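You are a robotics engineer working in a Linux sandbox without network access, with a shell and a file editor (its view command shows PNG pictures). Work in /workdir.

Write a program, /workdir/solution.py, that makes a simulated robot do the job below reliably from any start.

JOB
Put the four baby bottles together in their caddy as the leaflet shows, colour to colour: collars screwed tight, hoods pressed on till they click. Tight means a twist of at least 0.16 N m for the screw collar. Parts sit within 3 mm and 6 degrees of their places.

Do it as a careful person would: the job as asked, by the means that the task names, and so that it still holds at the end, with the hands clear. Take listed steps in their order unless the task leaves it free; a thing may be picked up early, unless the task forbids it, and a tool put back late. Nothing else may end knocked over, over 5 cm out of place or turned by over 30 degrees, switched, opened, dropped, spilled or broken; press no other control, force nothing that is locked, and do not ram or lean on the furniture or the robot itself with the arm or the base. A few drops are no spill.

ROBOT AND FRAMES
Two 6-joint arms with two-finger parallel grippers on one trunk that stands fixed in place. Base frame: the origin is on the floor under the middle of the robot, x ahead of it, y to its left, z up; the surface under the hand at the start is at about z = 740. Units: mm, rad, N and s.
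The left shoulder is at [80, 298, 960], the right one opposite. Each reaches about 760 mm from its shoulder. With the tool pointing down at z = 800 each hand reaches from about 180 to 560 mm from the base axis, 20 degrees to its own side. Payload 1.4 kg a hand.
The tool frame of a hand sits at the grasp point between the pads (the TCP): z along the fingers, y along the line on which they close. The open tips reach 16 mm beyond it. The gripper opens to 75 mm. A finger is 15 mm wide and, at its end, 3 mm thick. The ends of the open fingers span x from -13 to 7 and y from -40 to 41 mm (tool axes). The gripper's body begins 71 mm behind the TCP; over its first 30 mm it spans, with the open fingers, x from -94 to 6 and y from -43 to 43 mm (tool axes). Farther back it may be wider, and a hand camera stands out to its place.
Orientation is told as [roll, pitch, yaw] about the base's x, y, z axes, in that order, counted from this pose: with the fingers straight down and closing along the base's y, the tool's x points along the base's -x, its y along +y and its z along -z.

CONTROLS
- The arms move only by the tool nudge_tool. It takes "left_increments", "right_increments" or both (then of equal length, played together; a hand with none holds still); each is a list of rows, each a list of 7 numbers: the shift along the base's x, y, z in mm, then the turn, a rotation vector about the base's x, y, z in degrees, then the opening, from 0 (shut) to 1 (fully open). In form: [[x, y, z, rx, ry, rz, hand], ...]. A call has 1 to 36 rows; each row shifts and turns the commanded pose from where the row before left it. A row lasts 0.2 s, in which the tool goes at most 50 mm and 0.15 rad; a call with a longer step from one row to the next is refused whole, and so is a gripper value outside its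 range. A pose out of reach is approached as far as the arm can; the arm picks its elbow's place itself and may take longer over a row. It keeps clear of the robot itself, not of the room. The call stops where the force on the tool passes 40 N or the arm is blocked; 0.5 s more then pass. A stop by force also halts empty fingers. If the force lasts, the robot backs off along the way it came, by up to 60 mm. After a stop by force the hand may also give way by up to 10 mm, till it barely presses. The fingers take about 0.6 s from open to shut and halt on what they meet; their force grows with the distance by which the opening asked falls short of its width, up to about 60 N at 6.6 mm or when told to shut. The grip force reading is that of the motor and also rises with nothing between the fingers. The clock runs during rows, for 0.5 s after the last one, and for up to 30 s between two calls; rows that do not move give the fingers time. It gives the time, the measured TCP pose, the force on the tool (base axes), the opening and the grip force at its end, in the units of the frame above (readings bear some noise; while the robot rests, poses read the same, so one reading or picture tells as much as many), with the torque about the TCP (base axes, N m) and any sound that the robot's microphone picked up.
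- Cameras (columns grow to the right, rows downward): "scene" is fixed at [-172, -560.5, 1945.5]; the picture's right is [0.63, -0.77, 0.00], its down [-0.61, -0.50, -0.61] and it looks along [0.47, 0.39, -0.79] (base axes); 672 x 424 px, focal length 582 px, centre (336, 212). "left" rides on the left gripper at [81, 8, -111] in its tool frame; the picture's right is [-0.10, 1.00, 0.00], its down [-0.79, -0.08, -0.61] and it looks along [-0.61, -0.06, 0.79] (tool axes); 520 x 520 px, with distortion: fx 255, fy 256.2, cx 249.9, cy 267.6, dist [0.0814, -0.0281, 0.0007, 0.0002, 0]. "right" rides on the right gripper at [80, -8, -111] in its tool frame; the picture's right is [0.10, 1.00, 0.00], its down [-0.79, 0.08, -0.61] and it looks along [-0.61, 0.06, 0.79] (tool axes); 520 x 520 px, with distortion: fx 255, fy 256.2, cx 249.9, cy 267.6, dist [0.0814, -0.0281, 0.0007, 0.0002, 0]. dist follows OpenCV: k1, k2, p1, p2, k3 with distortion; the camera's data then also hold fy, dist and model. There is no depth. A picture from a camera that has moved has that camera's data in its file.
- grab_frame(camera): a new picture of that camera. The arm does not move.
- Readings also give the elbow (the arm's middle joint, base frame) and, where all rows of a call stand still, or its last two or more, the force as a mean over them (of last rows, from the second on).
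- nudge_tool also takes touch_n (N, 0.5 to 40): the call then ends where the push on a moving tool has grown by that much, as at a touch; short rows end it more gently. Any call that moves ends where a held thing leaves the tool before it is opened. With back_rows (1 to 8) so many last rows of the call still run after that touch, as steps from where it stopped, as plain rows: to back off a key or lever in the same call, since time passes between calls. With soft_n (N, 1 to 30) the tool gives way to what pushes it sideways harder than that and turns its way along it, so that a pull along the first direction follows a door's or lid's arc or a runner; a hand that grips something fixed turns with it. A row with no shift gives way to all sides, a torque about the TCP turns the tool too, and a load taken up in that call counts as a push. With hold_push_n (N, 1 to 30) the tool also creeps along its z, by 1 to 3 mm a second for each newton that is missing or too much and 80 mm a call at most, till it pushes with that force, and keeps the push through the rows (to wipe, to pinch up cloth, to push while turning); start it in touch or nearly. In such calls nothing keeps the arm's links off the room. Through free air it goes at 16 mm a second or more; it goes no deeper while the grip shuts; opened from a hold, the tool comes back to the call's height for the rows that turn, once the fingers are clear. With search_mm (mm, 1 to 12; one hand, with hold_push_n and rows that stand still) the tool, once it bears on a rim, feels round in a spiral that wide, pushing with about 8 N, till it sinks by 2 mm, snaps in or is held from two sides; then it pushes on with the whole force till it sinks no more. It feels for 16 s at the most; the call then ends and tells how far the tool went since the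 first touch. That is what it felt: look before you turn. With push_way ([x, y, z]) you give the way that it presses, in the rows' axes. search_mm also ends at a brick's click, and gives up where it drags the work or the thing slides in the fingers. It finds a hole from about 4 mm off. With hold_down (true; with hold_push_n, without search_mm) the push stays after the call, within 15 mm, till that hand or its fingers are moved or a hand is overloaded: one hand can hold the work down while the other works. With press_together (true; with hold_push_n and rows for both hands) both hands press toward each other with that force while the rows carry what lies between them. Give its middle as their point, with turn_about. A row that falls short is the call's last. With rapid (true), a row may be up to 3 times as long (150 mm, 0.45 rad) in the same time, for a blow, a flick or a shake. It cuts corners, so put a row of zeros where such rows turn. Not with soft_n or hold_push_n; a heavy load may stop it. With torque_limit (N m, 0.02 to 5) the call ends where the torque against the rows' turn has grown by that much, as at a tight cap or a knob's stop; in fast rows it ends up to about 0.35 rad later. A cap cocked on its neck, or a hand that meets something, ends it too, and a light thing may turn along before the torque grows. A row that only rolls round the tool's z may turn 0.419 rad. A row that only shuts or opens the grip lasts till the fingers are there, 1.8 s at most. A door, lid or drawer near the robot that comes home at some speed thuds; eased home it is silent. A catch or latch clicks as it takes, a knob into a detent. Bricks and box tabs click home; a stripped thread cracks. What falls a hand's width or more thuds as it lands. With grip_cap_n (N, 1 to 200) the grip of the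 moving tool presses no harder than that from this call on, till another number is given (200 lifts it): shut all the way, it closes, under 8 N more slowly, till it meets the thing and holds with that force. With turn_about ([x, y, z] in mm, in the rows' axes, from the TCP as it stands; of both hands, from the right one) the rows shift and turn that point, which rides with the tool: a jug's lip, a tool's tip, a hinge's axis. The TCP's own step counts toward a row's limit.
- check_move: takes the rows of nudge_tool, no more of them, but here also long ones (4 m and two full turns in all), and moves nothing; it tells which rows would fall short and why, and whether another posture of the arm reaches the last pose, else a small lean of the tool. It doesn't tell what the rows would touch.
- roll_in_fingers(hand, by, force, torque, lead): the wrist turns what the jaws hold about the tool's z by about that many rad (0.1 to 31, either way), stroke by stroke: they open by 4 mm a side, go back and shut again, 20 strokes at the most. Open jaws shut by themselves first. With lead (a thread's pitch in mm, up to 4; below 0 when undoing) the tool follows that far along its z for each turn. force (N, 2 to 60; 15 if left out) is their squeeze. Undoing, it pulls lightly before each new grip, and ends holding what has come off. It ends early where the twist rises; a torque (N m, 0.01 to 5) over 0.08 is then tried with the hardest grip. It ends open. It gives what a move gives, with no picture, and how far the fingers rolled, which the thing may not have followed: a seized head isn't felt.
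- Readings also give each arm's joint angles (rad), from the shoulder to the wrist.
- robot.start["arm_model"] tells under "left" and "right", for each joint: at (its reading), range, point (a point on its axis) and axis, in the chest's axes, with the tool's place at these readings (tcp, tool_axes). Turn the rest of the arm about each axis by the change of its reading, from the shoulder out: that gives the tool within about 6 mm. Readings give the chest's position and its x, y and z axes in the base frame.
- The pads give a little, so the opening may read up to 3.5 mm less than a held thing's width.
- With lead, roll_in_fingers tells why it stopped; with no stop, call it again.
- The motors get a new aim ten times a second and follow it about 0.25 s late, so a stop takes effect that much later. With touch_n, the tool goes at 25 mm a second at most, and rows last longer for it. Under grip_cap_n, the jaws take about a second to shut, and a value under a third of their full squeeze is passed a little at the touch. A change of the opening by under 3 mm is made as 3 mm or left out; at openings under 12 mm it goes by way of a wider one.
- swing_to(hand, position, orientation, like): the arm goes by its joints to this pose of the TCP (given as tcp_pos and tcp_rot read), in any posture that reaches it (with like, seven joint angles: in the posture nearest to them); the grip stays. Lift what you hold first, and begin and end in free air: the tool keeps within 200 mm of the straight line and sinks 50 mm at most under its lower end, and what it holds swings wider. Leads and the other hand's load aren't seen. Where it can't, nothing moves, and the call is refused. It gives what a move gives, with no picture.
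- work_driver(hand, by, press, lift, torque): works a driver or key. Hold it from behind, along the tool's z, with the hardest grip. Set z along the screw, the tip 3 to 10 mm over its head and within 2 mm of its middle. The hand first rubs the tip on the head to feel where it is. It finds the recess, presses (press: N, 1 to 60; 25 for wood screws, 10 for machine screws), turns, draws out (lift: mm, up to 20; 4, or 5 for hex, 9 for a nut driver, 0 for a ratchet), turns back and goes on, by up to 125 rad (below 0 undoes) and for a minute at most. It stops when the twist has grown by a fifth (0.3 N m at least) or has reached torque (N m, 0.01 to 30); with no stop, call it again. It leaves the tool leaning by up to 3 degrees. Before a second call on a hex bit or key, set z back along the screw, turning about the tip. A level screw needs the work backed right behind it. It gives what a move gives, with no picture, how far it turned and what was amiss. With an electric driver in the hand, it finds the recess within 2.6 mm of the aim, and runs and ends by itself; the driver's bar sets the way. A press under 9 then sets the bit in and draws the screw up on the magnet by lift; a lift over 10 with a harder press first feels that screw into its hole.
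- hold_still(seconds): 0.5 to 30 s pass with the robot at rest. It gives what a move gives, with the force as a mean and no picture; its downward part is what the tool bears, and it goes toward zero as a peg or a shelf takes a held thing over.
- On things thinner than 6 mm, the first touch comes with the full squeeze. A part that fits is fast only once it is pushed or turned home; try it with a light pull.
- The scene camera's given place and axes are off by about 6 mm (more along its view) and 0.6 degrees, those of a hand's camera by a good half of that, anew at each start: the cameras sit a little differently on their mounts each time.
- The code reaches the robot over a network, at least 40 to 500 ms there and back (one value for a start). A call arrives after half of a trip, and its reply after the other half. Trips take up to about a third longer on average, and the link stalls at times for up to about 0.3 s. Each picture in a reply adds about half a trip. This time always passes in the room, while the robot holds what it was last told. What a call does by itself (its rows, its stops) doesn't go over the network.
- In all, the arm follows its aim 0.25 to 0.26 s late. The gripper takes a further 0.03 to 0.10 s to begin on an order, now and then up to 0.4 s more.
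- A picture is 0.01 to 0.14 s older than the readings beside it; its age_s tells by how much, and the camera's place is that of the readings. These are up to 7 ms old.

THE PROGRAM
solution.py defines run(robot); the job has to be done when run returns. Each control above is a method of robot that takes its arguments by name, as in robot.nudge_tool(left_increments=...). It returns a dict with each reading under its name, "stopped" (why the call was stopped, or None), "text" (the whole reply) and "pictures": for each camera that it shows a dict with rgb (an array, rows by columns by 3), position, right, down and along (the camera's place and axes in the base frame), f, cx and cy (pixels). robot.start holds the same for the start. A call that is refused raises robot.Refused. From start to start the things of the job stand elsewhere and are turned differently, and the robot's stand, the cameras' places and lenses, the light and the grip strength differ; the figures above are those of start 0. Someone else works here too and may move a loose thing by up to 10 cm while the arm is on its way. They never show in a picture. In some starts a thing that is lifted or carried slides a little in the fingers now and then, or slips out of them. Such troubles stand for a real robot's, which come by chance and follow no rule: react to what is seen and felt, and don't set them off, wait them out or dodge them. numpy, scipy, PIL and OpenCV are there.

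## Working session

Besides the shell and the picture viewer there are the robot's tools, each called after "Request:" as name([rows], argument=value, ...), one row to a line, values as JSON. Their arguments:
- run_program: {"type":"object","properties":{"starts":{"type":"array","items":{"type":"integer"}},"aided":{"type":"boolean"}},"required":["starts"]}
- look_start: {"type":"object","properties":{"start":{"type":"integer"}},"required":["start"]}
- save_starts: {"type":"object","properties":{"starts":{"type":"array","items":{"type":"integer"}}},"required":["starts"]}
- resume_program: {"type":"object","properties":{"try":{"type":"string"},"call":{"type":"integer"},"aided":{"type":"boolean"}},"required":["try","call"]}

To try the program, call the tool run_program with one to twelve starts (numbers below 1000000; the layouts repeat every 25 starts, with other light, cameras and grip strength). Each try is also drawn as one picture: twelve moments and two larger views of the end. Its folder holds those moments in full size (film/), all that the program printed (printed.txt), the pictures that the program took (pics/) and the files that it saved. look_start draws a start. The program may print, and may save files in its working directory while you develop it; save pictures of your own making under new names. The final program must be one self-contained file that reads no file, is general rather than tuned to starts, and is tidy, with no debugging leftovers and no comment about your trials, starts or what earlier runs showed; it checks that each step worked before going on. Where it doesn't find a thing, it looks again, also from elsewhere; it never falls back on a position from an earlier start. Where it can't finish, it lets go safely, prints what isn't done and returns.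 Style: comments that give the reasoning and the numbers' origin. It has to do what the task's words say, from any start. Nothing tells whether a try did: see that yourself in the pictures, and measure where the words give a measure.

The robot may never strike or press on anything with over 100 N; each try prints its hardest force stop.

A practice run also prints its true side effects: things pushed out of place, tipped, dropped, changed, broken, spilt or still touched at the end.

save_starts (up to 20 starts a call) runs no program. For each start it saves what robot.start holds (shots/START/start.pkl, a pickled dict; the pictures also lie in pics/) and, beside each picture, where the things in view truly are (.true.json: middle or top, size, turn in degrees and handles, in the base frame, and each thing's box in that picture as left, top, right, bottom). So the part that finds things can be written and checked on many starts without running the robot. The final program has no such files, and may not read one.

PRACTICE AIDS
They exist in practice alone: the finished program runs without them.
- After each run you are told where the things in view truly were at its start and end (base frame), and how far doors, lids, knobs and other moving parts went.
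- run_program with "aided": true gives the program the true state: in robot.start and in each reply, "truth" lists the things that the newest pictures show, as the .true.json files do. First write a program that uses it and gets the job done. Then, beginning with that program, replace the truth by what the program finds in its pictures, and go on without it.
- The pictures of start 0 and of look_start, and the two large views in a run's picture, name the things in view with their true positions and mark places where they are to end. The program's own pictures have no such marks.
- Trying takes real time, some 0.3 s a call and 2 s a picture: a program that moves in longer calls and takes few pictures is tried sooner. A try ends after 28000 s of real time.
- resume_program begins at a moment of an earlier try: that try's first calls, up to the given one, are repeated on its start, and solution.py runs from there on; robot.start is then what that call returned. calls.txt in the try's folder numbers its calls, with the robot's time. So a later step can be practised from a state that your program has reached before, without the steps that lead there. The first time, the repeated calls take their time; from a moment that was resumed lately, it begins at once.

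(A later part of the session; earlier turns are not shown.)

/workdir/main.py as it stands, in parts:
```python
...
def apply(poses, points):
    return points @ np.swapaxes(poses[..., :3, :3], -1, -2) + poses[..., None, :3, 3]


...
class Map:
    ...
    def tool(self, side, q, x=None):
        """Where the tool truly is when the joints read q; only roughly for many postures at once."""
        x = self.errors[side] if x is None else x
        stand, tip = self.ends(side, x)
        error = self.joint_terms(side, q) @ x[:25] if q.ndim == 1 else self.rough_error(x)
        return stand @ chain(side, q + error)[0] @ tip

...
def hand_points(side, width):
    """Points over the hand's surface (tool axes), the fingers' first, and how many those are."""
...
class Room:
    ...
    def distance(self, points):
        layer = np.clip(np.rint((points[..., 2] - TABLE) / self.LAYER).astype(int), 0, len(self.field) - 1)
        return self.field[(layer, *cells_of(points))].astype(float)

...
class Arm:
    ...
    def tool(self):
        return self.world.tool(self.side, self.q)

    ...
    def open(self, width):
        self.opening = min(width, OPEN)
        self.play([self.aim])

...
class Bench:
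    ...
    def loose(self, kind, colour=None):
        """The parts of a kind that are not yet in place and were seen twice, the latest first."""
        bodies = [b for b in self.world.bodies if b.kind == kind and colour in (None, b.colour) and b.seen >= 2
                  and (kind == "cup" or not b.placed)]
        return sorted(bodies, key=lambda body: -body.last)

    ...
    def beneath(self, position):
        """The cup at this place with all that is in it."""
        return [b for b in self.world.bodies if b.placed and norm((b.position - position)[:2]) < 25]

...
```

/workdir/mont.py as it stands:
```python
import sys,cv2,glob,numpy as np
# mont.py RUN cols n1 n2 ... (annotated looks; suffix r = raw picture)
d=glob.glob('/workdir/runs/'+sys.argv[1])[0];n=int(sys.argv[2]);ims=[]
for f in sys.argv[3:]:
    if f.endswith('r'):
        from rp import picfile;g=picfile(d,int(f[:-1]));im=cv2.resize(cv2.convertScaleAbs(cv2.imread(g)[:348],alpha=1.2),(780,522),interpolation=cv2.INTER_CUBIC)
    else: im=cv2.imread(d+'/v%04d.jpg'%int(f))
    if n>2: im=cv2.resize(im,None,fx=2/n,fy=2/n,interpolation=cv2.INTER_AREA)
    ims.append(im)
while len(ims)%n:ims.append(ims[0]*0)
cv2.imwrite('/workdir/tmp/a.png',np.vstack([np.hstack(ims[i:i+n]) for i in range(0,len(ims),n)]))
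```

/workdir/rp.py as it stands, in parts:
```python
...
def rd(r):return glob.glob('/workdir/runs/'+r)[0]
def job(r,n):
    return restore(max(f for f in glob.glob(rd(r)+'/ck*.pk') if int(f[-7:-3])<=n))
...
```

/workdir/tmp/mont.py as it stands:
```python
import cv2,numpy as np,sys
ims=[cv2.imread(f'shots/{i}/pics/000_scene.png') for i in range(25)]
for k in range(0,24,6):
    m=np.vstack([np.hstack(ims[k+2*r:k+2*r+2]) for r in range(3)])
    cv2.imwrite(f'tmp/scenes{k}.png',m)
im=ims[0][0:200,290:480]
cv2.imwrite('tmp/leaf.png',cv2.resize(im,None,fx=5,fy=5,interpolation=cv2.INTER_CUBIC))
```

View /workdir/tmp/a.png

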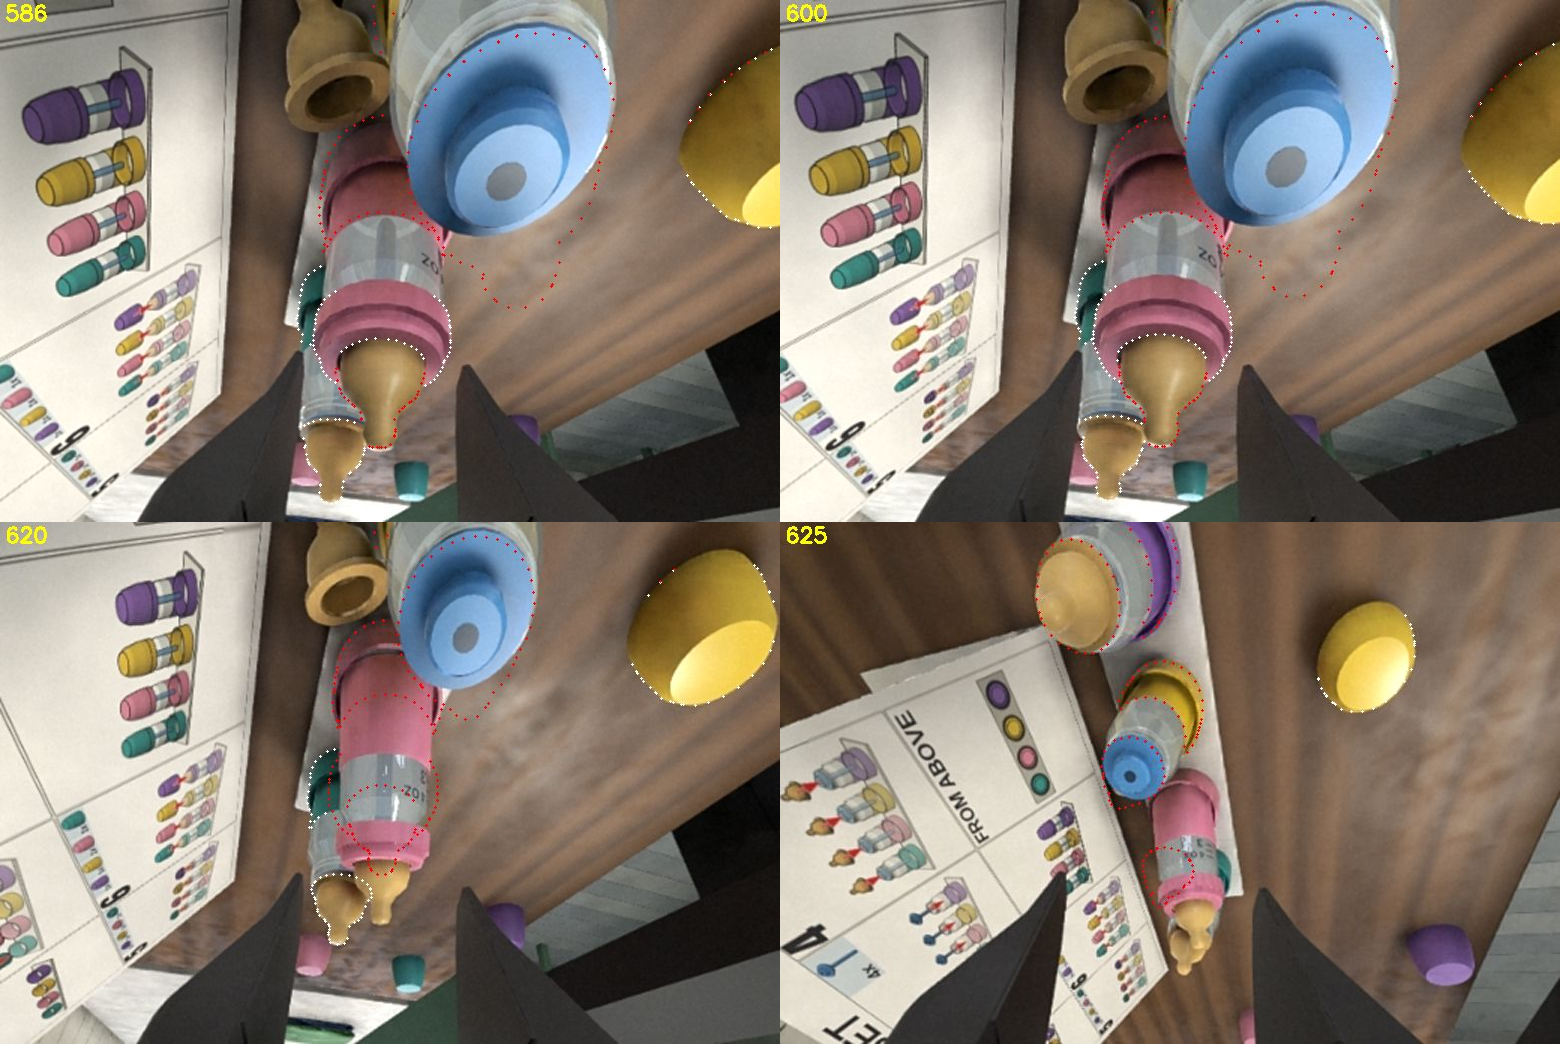

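```bash
cd /workdir; cat > tmp/u8.py <<'E'
from rp import *
j=job('037_start12',510)
col=[b for b in j.loose('collar','pink')][0]
room=j.room(col,*j.beneath(col.position))
for l in open(rd('037_start12')+'/a.txt'):
    a=eval(l)
    if 510<a[0]<545:
        T=j.world.tool('right',np.array(a[4]));p,n=hand_points('right',68);P=apply(T,p);d=room.distance(P)
        print(a[0],d.min(),p[d.argmin()],P[d.argmin()])
print(j.cups['yellow'].position)
E
./py tmp/u8.py; ./py mont.py 037_start12 3 510 512 514 516 529 542
```

```text
511 30.0 [ -7.5 -37.   16. ] [527.79 -47.54 911.27]
513 30.0 [ -7.5 -37.   16. ] [525.4  -36.56 886.49]
515 30.0 [ -7.5 -37.   16. ] [520.01 -26.21 855.79]
517 30.0 [ -7.5 -37.   16. ] [520.99 -23.79 855.42]
518 30.0 [ -7.5 -37.   16. ] [520.44 -23.82 853.09]
519 30.0 [ -7.5 -37.   16. ] [521.69 -25.26 854.77]
520 30.0 [ -7.5 -37.   16. ] [520.56 -24.58 853.63]
521 30.0 [ -7.5 -37.   16. ] [520.09 -26.19 851.07]
523 18.0 [  7.5  56.  -52. ] [504.14  18.6  899.34]
524 20.0 [  7.5  56.  -52. ] [505.54  18.47 901.96]
525 20.0 [  7.5  56.  -52. ] [504.55  18.62 902.91]
526 20.0 [  7.5  56.  -52. ] [505.11  17.84 902.91]
528 26.0 [ 113.7    10.13 -116.63] [ 517.27 -204.77  904.78]
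530 30.0 [ -7.5 -37.   16. ] [520.27 -27.19 849.56]
531 30.0 [ -7.5 -37.   16. ] [520.16 -28.1  847.27]
532 30.0 [ -7.5 -37.   16. ] [521.65 -28.54 851.88]
533 30.0 [ -7.5 -37.   16. ] [521.34 -27.52 852.17]
534 30.0 [ -7.5 -37.   16. ] [520.68 -28.84 849.79]
536 17.0 [  7.5  56.  -52. ] [504.23  19.09 898.96]
537 19.0 [  7.5  56.  -52. ] [504.82  19.68 902.11]
538 19.0 [  7.5  56.  -52. ] [504.16  20.53 901.59]
539 19.0 [  7.5   43.46 -23.  ] [505.32   1.73 876.78]
541 28.0 [ 113.7    10.13 -116.63] [ 517.94 -205.13  907.75]
543 30.0 [ -7.5 -37.   16. ] [522.84 -26.49 852.73]
544 30.0 [ -7.5 -37.   16. ] [522.23 -27.65 853.25]
[ 490.66 -129.47  748.46]
```

```bash
cd /workdir && ls && wc -l src/*.py && cat src/1_base.py src/2_vision.py
```

```text
__pycache__
build.py
dev.py
devmain.py
e1.py
ed.py
kin.py
last.sh
lg
main.py
mont.py
pics
prof.pkl
py
rp.py
runs
shots
solution.py
src
start0
tmp
vis.py
wrap.py
   188 src/1_base.py
   347 src/2_vision.py
   338 src/3_map.py
   150 src/4_room.py
   201 src/5_arm.py
   178 src/6_plan.py
   299 src/7_bench.py
   336 src/8_job.py
  2037 total
"""Put four baby bottles together in their caddy, in the leaflet's order.

The leaflet's steps are: bottles into the cups of their colour, then vents, teats,
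collars (screwed tight) and hoods (pressed till they click).

The arms' readings are off by millimetres and degrees, so everything is found with the
hand cameras.  Every part is a solid of revolution whose outline is fitted in each
picture, and one Kalman filter learns from these fits both where the parts are and how
the readings err.  A planner picks the arm and the grip for each part and sets a part
down on the way where no single grip serves both ends.

Units: mm, rad, N, N m.  A pose is a 4 x 4 matrix.
"""
import copy

import cv2
import numpy as np
from scipy import ndimage
from scipy.optimize import least_squares, linear_sum_assignment
from scipy.spatial.transform import Rotation

# --------------------------------------------------------------------------- the things

TABLE = 740.0
UP = np.array([0.0, 0.0, 1.0])
COLOURS = ("teal", "pink", "yellow", "purple")      # in the order of the caddy's cups

# Hue (degrees) from, to; saturation from, to; least value.  The bands hold after a white
# balance on the grey gripper.  The wooden top lies at hue 20 to 31, just under the teats.
BANDS = {"teal": (160, 194, .35, 1, .10), "pink": (325, 357, .22, .7, .2),
         "yellow": (41, 60, .56, 1, .15), "purple": (250, 295, .25, 1, .12),
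         "blue": (200, 226, .33, 1, .15), "tan": (32.5, 42, .33, .62, .3)}

# Outlines as (radius, height over the face that the part sits on), measured in calibrated pictures.
# "bottle" is the coloured sleeve and "clear" the see-through rest, which only hides things.
PROFILES = {kind: np.array([(0, points[0][1]), *points, (0, points[-1][1])], float) for kind, points in {
    "cup": [(32, 6.8), (32.1, 31.7)],
    "bottle": [(24.4, 0), (27.1, 2.8), (27.3, 54)],
    "clear": [(26.3, 54), (26.3, 77), (21.5, 85), (21.5, 100)],
    "vent": [(2.5, -76.1), (4.6, -72.5), (4.8, -7.6), (15, -5.8), (17.6, -.1), (20.3, 0), (20.5, 2.2),
             (12.8, 2.2), (11.2, 11.4)],
    "teat": [(20.1, .5), (20.6, 1.5), (16, 3), (16.9, 10.1), (14.8, 17.2), (10.6, 21.6), (6.6, 26),
             (5.9, 30.1), (6.4, 34.5), (4.7, 38.3), (1.9, 39.5)],
    "collar": [(27.4, 0), (27.3, 9.5), (24.6, 12), (24, 17.3)],
    "hood": [(27.4, 0), (27.5, 10.2), (26.2, 22), (24, 35.7), (18.8, 47.4)]}.items()}
# Circles inside an outline where the colour ends: the two rims of a hole, the sleeve's top.
RIMS = {"cup": [(29.3, 29.9), (28.8, 6.9)], "collar": [(17.2, 17.8), (17.2, 16.5)], "bottle": [(26.3, 53.8)]}
RADIUS = {kind: profile[:, 0].max() for kind, profile in PROFILES.items()}
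HEIGHT = {kind: profile[-1, 1] for kind, profile in PROFILES.items()}
HEIGHT["bottle"] = HEIGHT["clear"]

# How a part can lie about: its axis' angle from the vertical (degrees), and the height of
# that face's middle over the table.  A vent lies on its flange and tip, or hangs in the rack.
RESTS = {"cup": [(0, 0)], "bottle": [(0, 0)], "vent": [(78, 20), (0, 85.5)], "teat": [(0, 0)],
         "collar": [(0, 0)], "hood": [(0, 0)]}
KINDS = {"blue": ("vent",), "tan": ("teat",), **{c: ("cup", "bottle", "collar", "hood") for c in COLOURS}}
WORK_AREA = np.array([(190.0, -680.0), (900.0, 680.0)])     # as far as any hand can get


# --------------------------------------------------------------------------- geometry

def unit(v):
    return v / np.maximum(np.linalg.norm(v, axis=-1, keepdims=True), 1e-12)


def norm(v):
    return np.linalg.norm(v, axis=-1)


def cross(a, b):
    """np.cross without its overhead, which would rule the time of the outline fits."""
    return a[..., [1, 2, 0]] * b[..., [2, 0, 1]] - a[..., [2, 0, 1]] * b[..., [1, 2, 0]]


def turn(vector):
    return Rotation.from_rotvec(vector).as_matrix()


def turn_of(matrix):
    return Rotation.from_matrix(matrix).as_rotvec()


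def about(axis, angle):
    """Rotation matrices about x, y or z (axis 0, 1, 2) for one angle or an array of them."""
    i, j = (axis + 1) % 3, (axis + 2) % 3
    matrix = np.zeros(np.shape(angle) + (3, 3))
    matrix[..., axis, axis] = 1
    matrix[..., i, i] = matrix[..., j, j] = np.cos(angle)
    matrix[..., j, i] = np.sin(angle)
    matrix[..., i, j] = -np.sin(angle)
    return matrix


def swing(a, b):
    """The least rotation vector that takes direction a to direction b."""
    normal = cross(a, b)
    return unit(normal) * np.arctan2(norm(normal), a @ b)


def pose(rotation, position):
    result = np.zeros(np.broadcast_shapes(np.shape(rotation)[:-2], np.shape(position)[:-1]) + (4, 4))
    result[..., :3, :3], result[..., :3, 3], result[..., 3, 3] = rotation, position, 1
    return result


def shifted(poses, shift):
    return pose(poses[..., :3, :3], poses[..., :3, 3] + shift)


def along(position, axis):
    """A pose at this position whose z is the axis."""
    x = unit(cross(np.array([0.0, 1, 0] if abs(axis[1]) < .9 else [1.0, 0, 0]), axis))
    return pose(np.c_[x, cross(axis, x), axis], position)


def apply(poses, points):
    return points @ np.swapaxes(poses[..., :3, :3], -1, -2) + poses[..., None, :3, 3]


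inverse = np.linalg.inv

# --------------------------------------------------------------------------- kinematics

# Lengths and ranges are those of robot.start["arm_model"]; its third joint is fixed.
SIDE = {"left": 1, "right": -1}
SHOULDER = {side: np.array([60.0, 300.0 * sign, 960.0]) for side, sign in SIDE.items()}
UPPER_ARM, FOREARM, STRAIGHT = 264.0, np.hypot(245, 60), np.arctan2(60, 245)
WRIST = np.array([44.0, 0.0, 166.3])                # from the wrist's centre to the TCP, tool axes
LOW = np.array([-2.583, -1.536, STRAIGHT, -1.536, .035, -2.059])
HIGH = np.array([3.019, 2.059, 3.054, 1.536, 3.107, 2.059])
DOWN = np.diag([-1.0, 1.0, -1.0])                   # the tool with its fingers straight down


def chain(side, q):
    """The tool's pose for joint angles q (one set or many), with each joint's axis and a point on it."""
    sign, q = SIDE[side], np.moveaxis(q, -1, 0)
    rotation = about(2, -sign * q[0])
    place = SHOULDER[side] + 0 * rotation[..., 2]
    axes, points = [-sign * rotation[..., 2]], [place]
    for link, angle in (((20, 0, 0), q[1]), ((0, 0, 264), q[2] - np.pi / 2), ((245, 0, 60), q[3] - np.pi / 2)):
        place = place + rotation @ link
        axes.append(rotation[..., 1])
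        points.append(place)
        rotation = rotation @ about(1, angle)
    place = place + rotation @ (0, 0, -74)
    rotation = rotation @ about(0, sign * (q[4] - np.pi / 2))
    axes += [sign * rotation[..., 0], sign * rotation[..., 2]]
    rotation = rotation @ about(2, sign * q[5]) @ DOWN
    return pose(rotation, place + rotation @ WRIST), np.stack(axes, -2), np.stack(points + [place, place], -2)


def fold(out, up):
    """Shoulder and elbow angles that put the forearm's end so far out and up; nan where too far."""
    span = np.hypot(out, up)
    with np.errstate(invalid="ignore"):
        return (np.arctan2(out, up) - np.arccos((UPPER_ARM ** 2 + span ** 2 - FOREARM ** 2) / (2 * UPPER_ARM * span)),
                np.pi + STRAIGHT - np.arccos((UPPER_ARM ** 2 + FOREARM ** 2 - span ** 2) / (2 * UPPER_ARM * FOREARM)))


def solve_chain(side, poses):
    """Joint angles for one tool pose or many (elbow up); nan where the arm is too short."""
    sign = SIDE[side]
    wrist = poses[..., :3, 3] - poses[..., :3, :3] @ WRIST - SHOULDER[side]
    heading = np.arctan2(wrist[..., 1], wrist[..., 0])
    m = about(2, -heading) @ poses[..., :3, :3] @ DOWN
    pitch = np.arctan2(m[..., 0, 2], m[..., 2, 2])
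    q1, q2 = fold(norm(wrist[..., :2]) - 20 + 74 * np.sin(pitch), wrist[..., 2] + 74 * np.cos(pitch))
    return np.stack([-sign * heading, q1, q2, pitch - q1 - q2 + np.pi,
                     np.pi / 2 - sign * np.arcsin(np.clip(m[..., 1, 2], -1, 1)),
                     sign * np.arctan2(m[..., 1, 0], m[..., 1, 1])], -1)


def levers(side, q, point=None):
    """The Jacobian: how a point riding on the tool (mm) and the tool (rad) move with each joint."""
    tool, axes, points = chain(side, q)
    point = tool[..., None, :3, 3] if point is None else point
    return np.swapaxes(np.concatenate([cross(axes, point - points), axes], -1), -1, -2)


def raised(q, height):
    """The posture with the hand so much higher, drawn in or leant out where the arm has to."""
    fore = q[1] + q[2] - STRAIGHT
    out = UPPER_ARM * np.sin(q[1]) + FOREARM * np.sin(fore)
    up = UPPER_ARM * np.cos(q[1]) + FOREARM * np.cos(fore)
    longest = max(np.hypot(out, up), UPPER_ARM + FOREARM - 12)
    q1, q2 = fold(min(out, np.sqrt(longest ** 2 - (up + height) ** 2)), up + height)
    return np.array([q[0], q1, q2, min(q[1] + q[2] + q[3] - q1 - q2, max(q[3], HIGH[3] - .05)), q[4], q[5]])


# --------------------------------------------------------------------------- pictures

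# The hand cameras as the task gives them: place, and the picture's right and viewing way.
MOUNT = {side: pose(np.c_[right, cross(way, right), way], (80.5, 7.7 * sign, -110.5))
         for side, sign in SIDE.items()
         for right, way in [(unit(np.array([-.098 * sign, .9952, 0])), unit(np.array([-.609, -.06 * sign, .791])))]}
ROWS = 348                                          # under this row the gripper fills the picture
# A finger's outline as its camera sees it: x, depth behind the gripping face, z (tool axes).
FINGER = np.array([(-41, 0, -36.2), (-7.1, 0, 14.8), (6.5, 0, 14.8), (6.5, 2.7, 14.8), (9.4, 5.8, -15.7),
                   (9.4, 21.2, -52.5), (9.4, 23, -67)])


def finger_outline(sign, width):
    return FINGER * (1, sign, 1) + (0, sign * width / 2, 0)


def sample(image, pixels):
    pixels = pixels.astype(np.float32)
    return cv2.remap(image, pixels[..., 0], pixels[..., 1], cv2.INTER_LINEAR, borderMode=cv2.BORDER_REPLICATE)


def grow(mask, pixels):
    return cv2.dilate(mask, cv2.getStructuringElement(cv2.MORPH_ELLIPSE, (2 * pixels + 1,) * 2))


def fill(canvas, pixels, value=1):
    """Paint the convex hull of these picture points, to a sixteenth of a pixel."""
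    hull = cv2.convexHull(np.rint(np.clip(pixels, -2000, 2000) * 16).astype(np.int32))
    cv2.fillConvexPoly(canvas, hull, value, shift=4)


class View:
    """A hand camera's picture with its lens and colour masks.  Points are in the camera's axes."""

    def __init__(self, picture):
        image = picture["rgb"].astype(np.float32)
        grey = image[425:515, 170:340].reshape(-1, 3).mean(0)       # the gripper's housing
        self.image = np.ascontiguousarray(image[:ROWS] * (grey.mean() / grey), np.float32)
        hsv = cv2.cvtColor(cv2.GaussianBlur(self.image, (0, 0), .7) / 255, cv2.COLOR_RGB2HSV)
        hue, saturation, value = cv2.split(hsv)
        self.masks, self.soft = {}, {}
        for colour, (h0, h1, s0, s1, v0) in BANDS.items():
            mask = (hue > h0) & (hue < h1) & (saturation > s0) & (saturation <= s1) & (value > v0)
            self.masks[colour] = cv2.morphologyEx(mask.astype(np.uint8), cv2.MORPH_OPEN, np.ones((3, 3), np.uint8))
            self.soft[colour] = cv2.GaussianBlur(self.masks[colour].astype(np.float32), (0, 0), .8)
        self.pale = ((saturation < .22) & (value > .2)).astype(np.uint8)
        self.wood = ((hue > 12) & (hue < 34) & (saturation > .25) & (value > .1)).astype(np.uint8)
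        self.focal = np.array([picture["f"], picture["fy"]], float)
        self.centre = np.array([picture["cx"], picture["cy"]], float)
        self.dist = np.array(picture["dist"], float)
        self.hidden = self.blank()

    def blank(self):
        return np.zeros(self.image.shape[:2], np.uint8)

    def project(self, points):
        flat = points[..., :2] / np.maximum(points[..., 2:], 1.0)
        x, y = flat[..., 0], flat[..., 1]
        r2 = np.minimum(x * x + y * y, 2.6)         # the lens formula folds back beyond the corners
        k1, k2, p1, p2 = self.dist[:4]
        gain = 1 + k1 * r2 + k2 * r2 * r2
        return np.stack([x * gain + 2 * p1 * x * y + p2 * (r2 + 2 * x * x),
                         y * gain + 2 * p2 * x * y + p1 * (r2 + 2 * y * y)], -1) * self.focal + self.centre

    def squeezed(self, mount, share):
        """This view for a soft part that the fingers have squeezed to a share of its width."""
        view, warp = copy.copy(self), inverse(mount) @ np.diag([1, share, 1, 1]) @ mount
        view.project = lambda points: self.project(apply(warp, points))
        return view

    def rays(self, pixels):
        pixels = np.asarray(pixels, float)
        rays = np.concatenate([(pixels - self.centre) / self.focal, np.ones(pixels.shape[:-1] + (1,))], -1)
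        for _ in range(4):
            rays[..., :2] += (pixels - self.project(rays)) / self.focal
        return rays

    def hide_fingers(self, mount, width):
        self.hidden = self.blank()
        for sign in (-1, 1):
            corners = finger_outline(sign, width)
            pixels = self.project(apply(inverse(mount), np.vstack([corners, corners[0] + (0, 0, -40)])))
            fill(self.hidden, pixels[[0, 1, 2, 3, 4]])
            fill(self.hidden, pixels[[0, 4, 5, 6, 7]])
        self.hidden = grow(self.hidden, 3)

    def shows(self, pixels):
        """Which picture points lie inside the picture and beside the fingers."""
        x, y = pixels[..., 0], pixels[..., 1]
        rows, columns = self.hidden.shape
        inside = (x > 3) & (y > 3) & (x < columns - 4) & (y < rows - 4)
        return inside & (self.hidden[(y * inside + .5).astype(int), (x * inside + .5).astype(int)] == 0)


def find_mount(side, views, width):
    """Where the camera truly sits on its hand, from the fingers' edges.

    The fingers stand still in the pictures while the room moves, so the mean picture shows
    them sharp and dark against an even ground.
    """
    view = views[0]
    red = cv2.GaussianBlur(np.mean([v.image[..., 0] for v in views], 0), (0, 0), .8)
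    points, ways, signs = [], [], []
    for sign in (-1, 1):
        corners = finger_outline(sign, width)
        for a, b, count in zip(corners, corners[1:], (14, 5, 3, 8, 10)):
            points.append(a + np.linspace(.15, .85, count)[:, None] * (b - a))
            ways.append(np.tile(unit(b - a), (count, 1)))
            signs += [sign] * count
    points, ways, signs = np.vstack(points), np.vstack(ways), np.array(signs)[:, None]

    def mount(x):
        return pose(turn(x[3:]) @ MOUNT[side][:3, :3], MOUNT[side][:3, 3] + x[:3])

    def seen(x, points=points):
        return view.project(apply(inverse(mount(x)), points))

    spread = np.array([3, 3, 3, .006, .006, .006])   # the task's figures for a hand camera
    x = np.zeros(6)
    for reach in (16, 10, 5, 3, 2):
        pixels = seen(x)
        outward = unit(seen(x, points + ways) - pixels)[:, ::-1] * (1, -1) * signs
        steps = np.arange(-reach, reach + .1, .25)
        rise = np.maximum(np.diff(sample(red, pixels[:, None] + steps[:, None] * outward[:, None]), axis=1), 0) ** 4
        middles = steps[:-1] + .125
        rise *= abs(middles - middles[rise.argmax(1), None]) < 1.6
        edge = pixels + outward * (rise @ middles / (rise.sum(1) + 1e-9))[:, None]
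        x = least_squares(lambda x: np.r_[((seen(x) - edge) * outward).sum(1) / (.12 * reach + .2), x / spread],
                          x, loss="soft_l1", x_scale=spread).x
    return mount(x)


# --------------------------------------------------------------------------- outlines

WHOLE = (-np.inf, np.inf)


class Solid:
    """One part at a pose in the camera's axes."""

    def __init__(self, kind, colour, position, axis, span=WHOLE):
        self.kind, self.colour, self.profile = kind, colour, PROFILES[kind]
        self.span = span                            # the heights between which the part is plain to see
        self.pose = along(position, axis)
        self.eye = -position @ self.pose[:3, :3]    # the camera in the part's own axes
        bottom, top = self.profile[[0, -1], 1]
        self.middle = position + axis * (bottom + top) / 2
        self.size = np.hypot(RADIUS[kind], (top - bottom) / 2)

    def meets(self, rays, until=np.inf):
        """Which rays from the camera enter the solid before `until` times their length."""
        return self.meets_own(rays @ self.pose[:3, :3], until)

    def meets_own(self, rays, until=np.inf):
        # Along a ray, (distance from the axis)^2 - (a cone's radius)^2 is a parabola in t.
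        lower, upper = self.profile[:-1], self.profile[1:]
        rising = upper[:, 1] - lower[:, 1] > 1e-6
        (r0, z0), (r1, z1), eye = lower[rising].T, upper[rising].T, self.eye
        vz = np.where(abs(rays[:, 2:]) < 1e-6, 1e-6, rays[:, 2:])
        t0, t1 = (z0 - eye[2]) / vz, (z1 - eye[2]) / vz
        first, last = np.maximum(np.minimum(t0, t1), 0), np.minimum(np.maximum(t0, t1), until)
        slope = (r1 - r0) / (z1 - z0)
        radius, growth = r0 + slope * (eye[2] - z0), slope * vz
        a = (rays[:, :2] ** 2).sum(1)[:, None] - growth ** 2
        b = (rays[:, :2] @ eye[:2])[:, None] - radius * growth
        c = eye[:2] @ eye[:2] - radius ** 2
        vertex = np.clip(-b / np.where(abs(a) < 1e-9, 1e-9, a), first, last)
        least = np.minimum.reduce([(a * t + 2 * b) * t + c for t in (first, last, vertex)])
        return ((least < 0) & (first <= last)).any(1)

    def outline(self, step):
        """Points, about `step` apart, where the part's colour ends, and the outward normals there."""
        eye, profile = self.eye, self.profile
        off_axis, towards = np.hypot(eye[0], eye[1]), np.arctan2(eye[1], eye[0])

        def ring(radius, height, angles, tangent=None):
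            c, s = np.cos(angles), np.sin(angles)
            points = np.stack([radius * c, radius * s, height + 0 * c], 1)
            way = np.stack([-s, c, 0 * c] if tangent is None else [tangent[0] * c, tangent[0] * s, tangent[1] + 0 * c], 1)
            normals = unit(cross(way, points - eye))
            return points, normals * np.sign(normals[:, 0] * c + normals[:, 1] * s)[:, None]

        def circle(radius, height):
            count = max(8, int(2 * np.pi * radius / step))
            return ring(radius, height, towards + (np.arange(count) + .5) * 2 * np.pi / count)

        pieces = [circle(*corner) for corner in profile[1:-2 if self.kind == "bottle" else -1]]
        for (radius, height), (dr, dz) in zip(profile[1:-2], np.diff(profile[1:-1], axis=0)):
            grazing = (radius * dz + (eye[2] - height) * dr) / (off_axis * dz + 1e-9)
            if abs(grazing) < 1:                    # the two lines along which the view grazes a cone
                count = max(1, int(np.hypot(dr, dz) / step))
                share = np.tile((np.arange(count) + .5) / count, 2)
                angles = towards + np.repeat([-1, 1], count) * np.arccos(grazing)
                pieces.append(ring(radius + share * dr, height + share * dz, angles, (dr, dz)))
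        points, normals = (np.vstack(piece) for piece in zip(*pieces))
        keep = ~self.meets_own(points + .12 * normals - eye)
        pieces = [(points[keep], normals[keep])]
        rims = RIMS.get(self.kind, [])
        for radius, height in rims:
            points, normals = circle(radius, height)
            keep = np.full(len(points), eye[2] > height + 10)
            if len(rims) == 1:                      # the far half of the sleeve's top is behind the clear part
                keep = points[:, :2] @ eye[:2] > 1.15 * radius ** 2
                normals = -normals * np.sign(normals[:, 2:])
            for other_radius, other_height in rims:
                if other_height != height:          # of a hole, only what is seen through both rims
                    through = eye + (points - eye) * (other_height - eye[2]) / (height - eye[2])
                    keep &= norm(through[:, :2]) < other_radius
            pieces.append((points[keep], -normals[keep]))
        points, normals = (np.vstack(piece) for piece in zip(*pieces))
        keep = (points[:, 2] > self.span[0]) & (points[:, 2] < self.span[1])
        return apply(self.pose, points[keep]), normals[keep] @ self.pose[:3, :3].T

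    def circles(self, view, circles):
        radius, height = np.array(circles).T[..., None]
        angles = np.linspace(0, 2 * np.pi, 28, endpoint=False)
        points = np.stack([radius * np.cos(angles), radius * np.sin(angles), height + 0 * angles], -1)
        return view.project(apply(self.pose, points))

    def paint(self, view, canvas, value=1):
        rings = self.circles(view, self.profile[1:-1])
        for a, b, (_, top) in zip(rings, rings[1:], self.profile[2:]):
            if top > self.span[0]:
                fill(canvas, np.vstack([a, b]), value)

    def template(self, view):
        """The pixels that show the part's colour when nothing else is in the way."""
        canvas = view.blank()
        self.paint(view, canvas)
        if self.kind == "bottle" and self.eye[2] > 0:
            Solid("clear", None, self.pose[:3, 3], self.pose[:3, 2]).paint(view, canvas, 0)
        elif self.kind in RIMS and self.eye[2] > HEIGHT[self.kind]:
            upper, lower = view.blank(), view.blank()
            for hole, ring in zip((upper, lower), self.circles(view, RIMS[self.kind])):
                fill(hole, ring)
            canvas &= 1 - (upper & lower)
        return canvas & (1 - view.hidden)


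def solids_of(layers, position, axis, span=WHOLE):
    """The solids of a part or a stack, given as layers of (kind, colour, height)."""
    layers = layers + [("clear", None, height) for kind, _, height in layers if kind == "bottle"]
    return [Solid(kind, colour, position + height * axis, axis, span) for kind, colour, height in layers]


def open_outline(view, solid, others):
    """The outline of a solid without what is hidden or stands before its own colour."""
    distance = norm(solid.middle)
    points, normals = solid.outline(max(1.5, 2.5 * distance / view.focal[0]))
    keep = view.shows(view.project(points)) & (points[:, 2] > 20)
    points, normals = points[keep], normals[keep]
    inner, outer = (points + sign * 1.5 * distance / view.focal[0] * normals for sign in (-1, 1))
    hidden, alike, veiled = np.zeros((3, len(points)), bool)
    for other in others:
        apart = norm(unit(other.middle) - unit(solid.middle))
        if other is solid or not len(points) or apart > solid.size / distance + other.size / norm(other.middle):
            continue
        if other.kind == "clear" and solid.kind == "bottle" and norm(other.pose[:3, 3] - solid.pose[:3, 3]) < 1:
            veiled = other.meets(outer)             # the milky wall pales what lies behind the sleeve's top
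            hidden |= other.meets(inner, 1 - 12 / distance)
            continue
        # 3 mm short of the point, so that a part does not hide what it touches.
        hidden |= other.meets(inner, 1 - 3 / distance) | other.meets(outer, 1 - 3 / distance)
        if other.colour == solid.colour:
            alike |= other.meets(outer)
    keep = ~hidden & (veiled | ~alike)
    return points[keep], normals[keep]


def find_edges(view, colour, points, normals, reach):
    """How far (pixels) outside each outline point the colour ends; nan where it does not."""
    pixels = view.project(points)
    ways = view.project(points + .2 * normals) - pixels
    scale, ways = norm(ways) / .2, unit(ways)
    steps = np.arange(-reach, reach + .1, .5)
    inside = sample(view.soft[colour], pixels[:, None] + steps[:, None] * ways[:, None]) >= .5
    leaves = inside[:, :-1] & ~inside[:, 1:]
    offset = steps[np.where(leaves, abs(steps[:-1] + .25), np.inf).argmin(1)] + .25
    # The mask's border depends on the band; the steepest change of colour does not.
    near = np.arange(-2.5, 2.6, .5)
    for _ in range(2):
        line = sample(view.image, pixels[:, None] + (offset[:, None] + near)[..., None] * ways[:, None])
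        contrast = line[:, -1] - line[:, 0]
        slope = np.maximum((np.diff(line, axis=1) * contrast[:, None]).sum(2), 0) ** 2
        offset = offset + np.clip(slope @ (near[:-1] + .25) / (slope.sum(1) + 1e-9), -1.5, 1.5)
    found = leaves.any(1) & (norm(contrast) > 14) & view.shows(pixels + offset[:, None] * ways)
    return np.where(found, offset, np.nan), scale


class Sighting:
    """A fitted outline: the pose in the camera's axes and what it tells, as rows @ change = values.

    The change is a shift and a turn of the part; rows and values have unit noise.
    """

    def __init__(self, position, axis, rows, values, support, count):
        self.position, self.axis, self.rows, self.values = position, axis, rows, values
        self.support, self.count = support, count

    def misfit(self, position, axis):
        return self.values - self.rows @ np.r_[position - self.position, swing(self.axis, axis)]


def sight(view, layers, position, axis, others, covariance, reach, span=WHOLE):
    """Fit a part's outline to the picture from a guess with this covariance; None if it is not there."""
    start, stiffness = (position, axis), inverse(covariance)
    reaches = [r for r in (12, 9, 6, 4, 3) if r <= reach] + [2.5, 2]
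    for step, reach in enumerate(reaches):
        if step % 2 == 0:                           # between these steps the points ride with the part
            solids = solids_of(layers, position, axis, span)
            # A cup's wall mirrors the white base, so it is used only while there is nothing better.
            outlines = [(s.colour, *open_outline(view, s, others + solids)) for s in solids
                        if s.colour and (s.kind != "cup" or len(layers) == 1)]
            outlines = [outline for outline in outlines if len(outline[1])]
            if sum(len(points) for _, points, _ in outlines) < 14:
                return None
        offsets, scale = np.hstack([find_edges(view, *outline, reach) for outline in outlines])
        found = np.isfinite(offsets)
        if found.sum() < 12:
            return None
        points, normals = (np.vstack(column)[found] for column in list(zip(*outlines))[1:])
        offsets, scale = offsets[found], scale[found]
        # The seventh unknown widens the whole outline: blur does that, and it would pass for nearness.
        rows = np.c_[np.c_[normals, cross(points - position, normals)] * scale[:, None], np.ones(len(scale))]
        prior = np.zeros((7, 7))
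        prior[:6, :6], prior[6, 6] = stiffness, 1 / np.hypot(.2, .1 * np.median(scale)) ** 2
        drift = np.r_[position - start[0], swing(start[1], axis), 0]
        change = np.zeros(7)
        for _ in range(3):
            # Neighbouring points err alike: an outline counts as 30 points of 0.4 px at the most.
            weights = min(1, 30 / len(rows)) / .4 ** 2 / (1 + ((offsets - rows @ change) / (reach / 3.5)) ** 2)
            information, pull = rows.T @ (rows * weights[:, None]), rows.T @ (weights * offsets)
            change = np.linalg.solve(information + prior, pull - prior @ drift)
        fitted, rotation = (position, axis), turn(change[3:6])
        outlines = [(c, (p - position) @ rotation.T + position + change[:3], n @ rotation.T) for c, p, n in outlines]
        position, axis = position + change[:3], rotation @ axis
    good = abs(offsets - rows @ change) < 1.1
    ways = normals[good]
    if good.sum() < max(12, .5 * len(found)) or np.linalg.eigvalsh(ways.T @ ways)[1] < 1.5:
        return None
    share = information[:6, 6] / (information[6, 6] + prior[6, 6])
    strengths, directions = np.linalg.eigh(information[:6, :6] - np.outer(share, information[6, :6]))
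    strengths, directions = np.sqrt(np.maximum(strengths[1:], 1e-9)), directions[:, 1:].T  # the spin is not seen
    return Sighting(*fitted, directions * strengths[:, None], directions @ (pull[:6] - share * pull[6]) / strengths,
                    good.sum() / len(found), good.sum())
```

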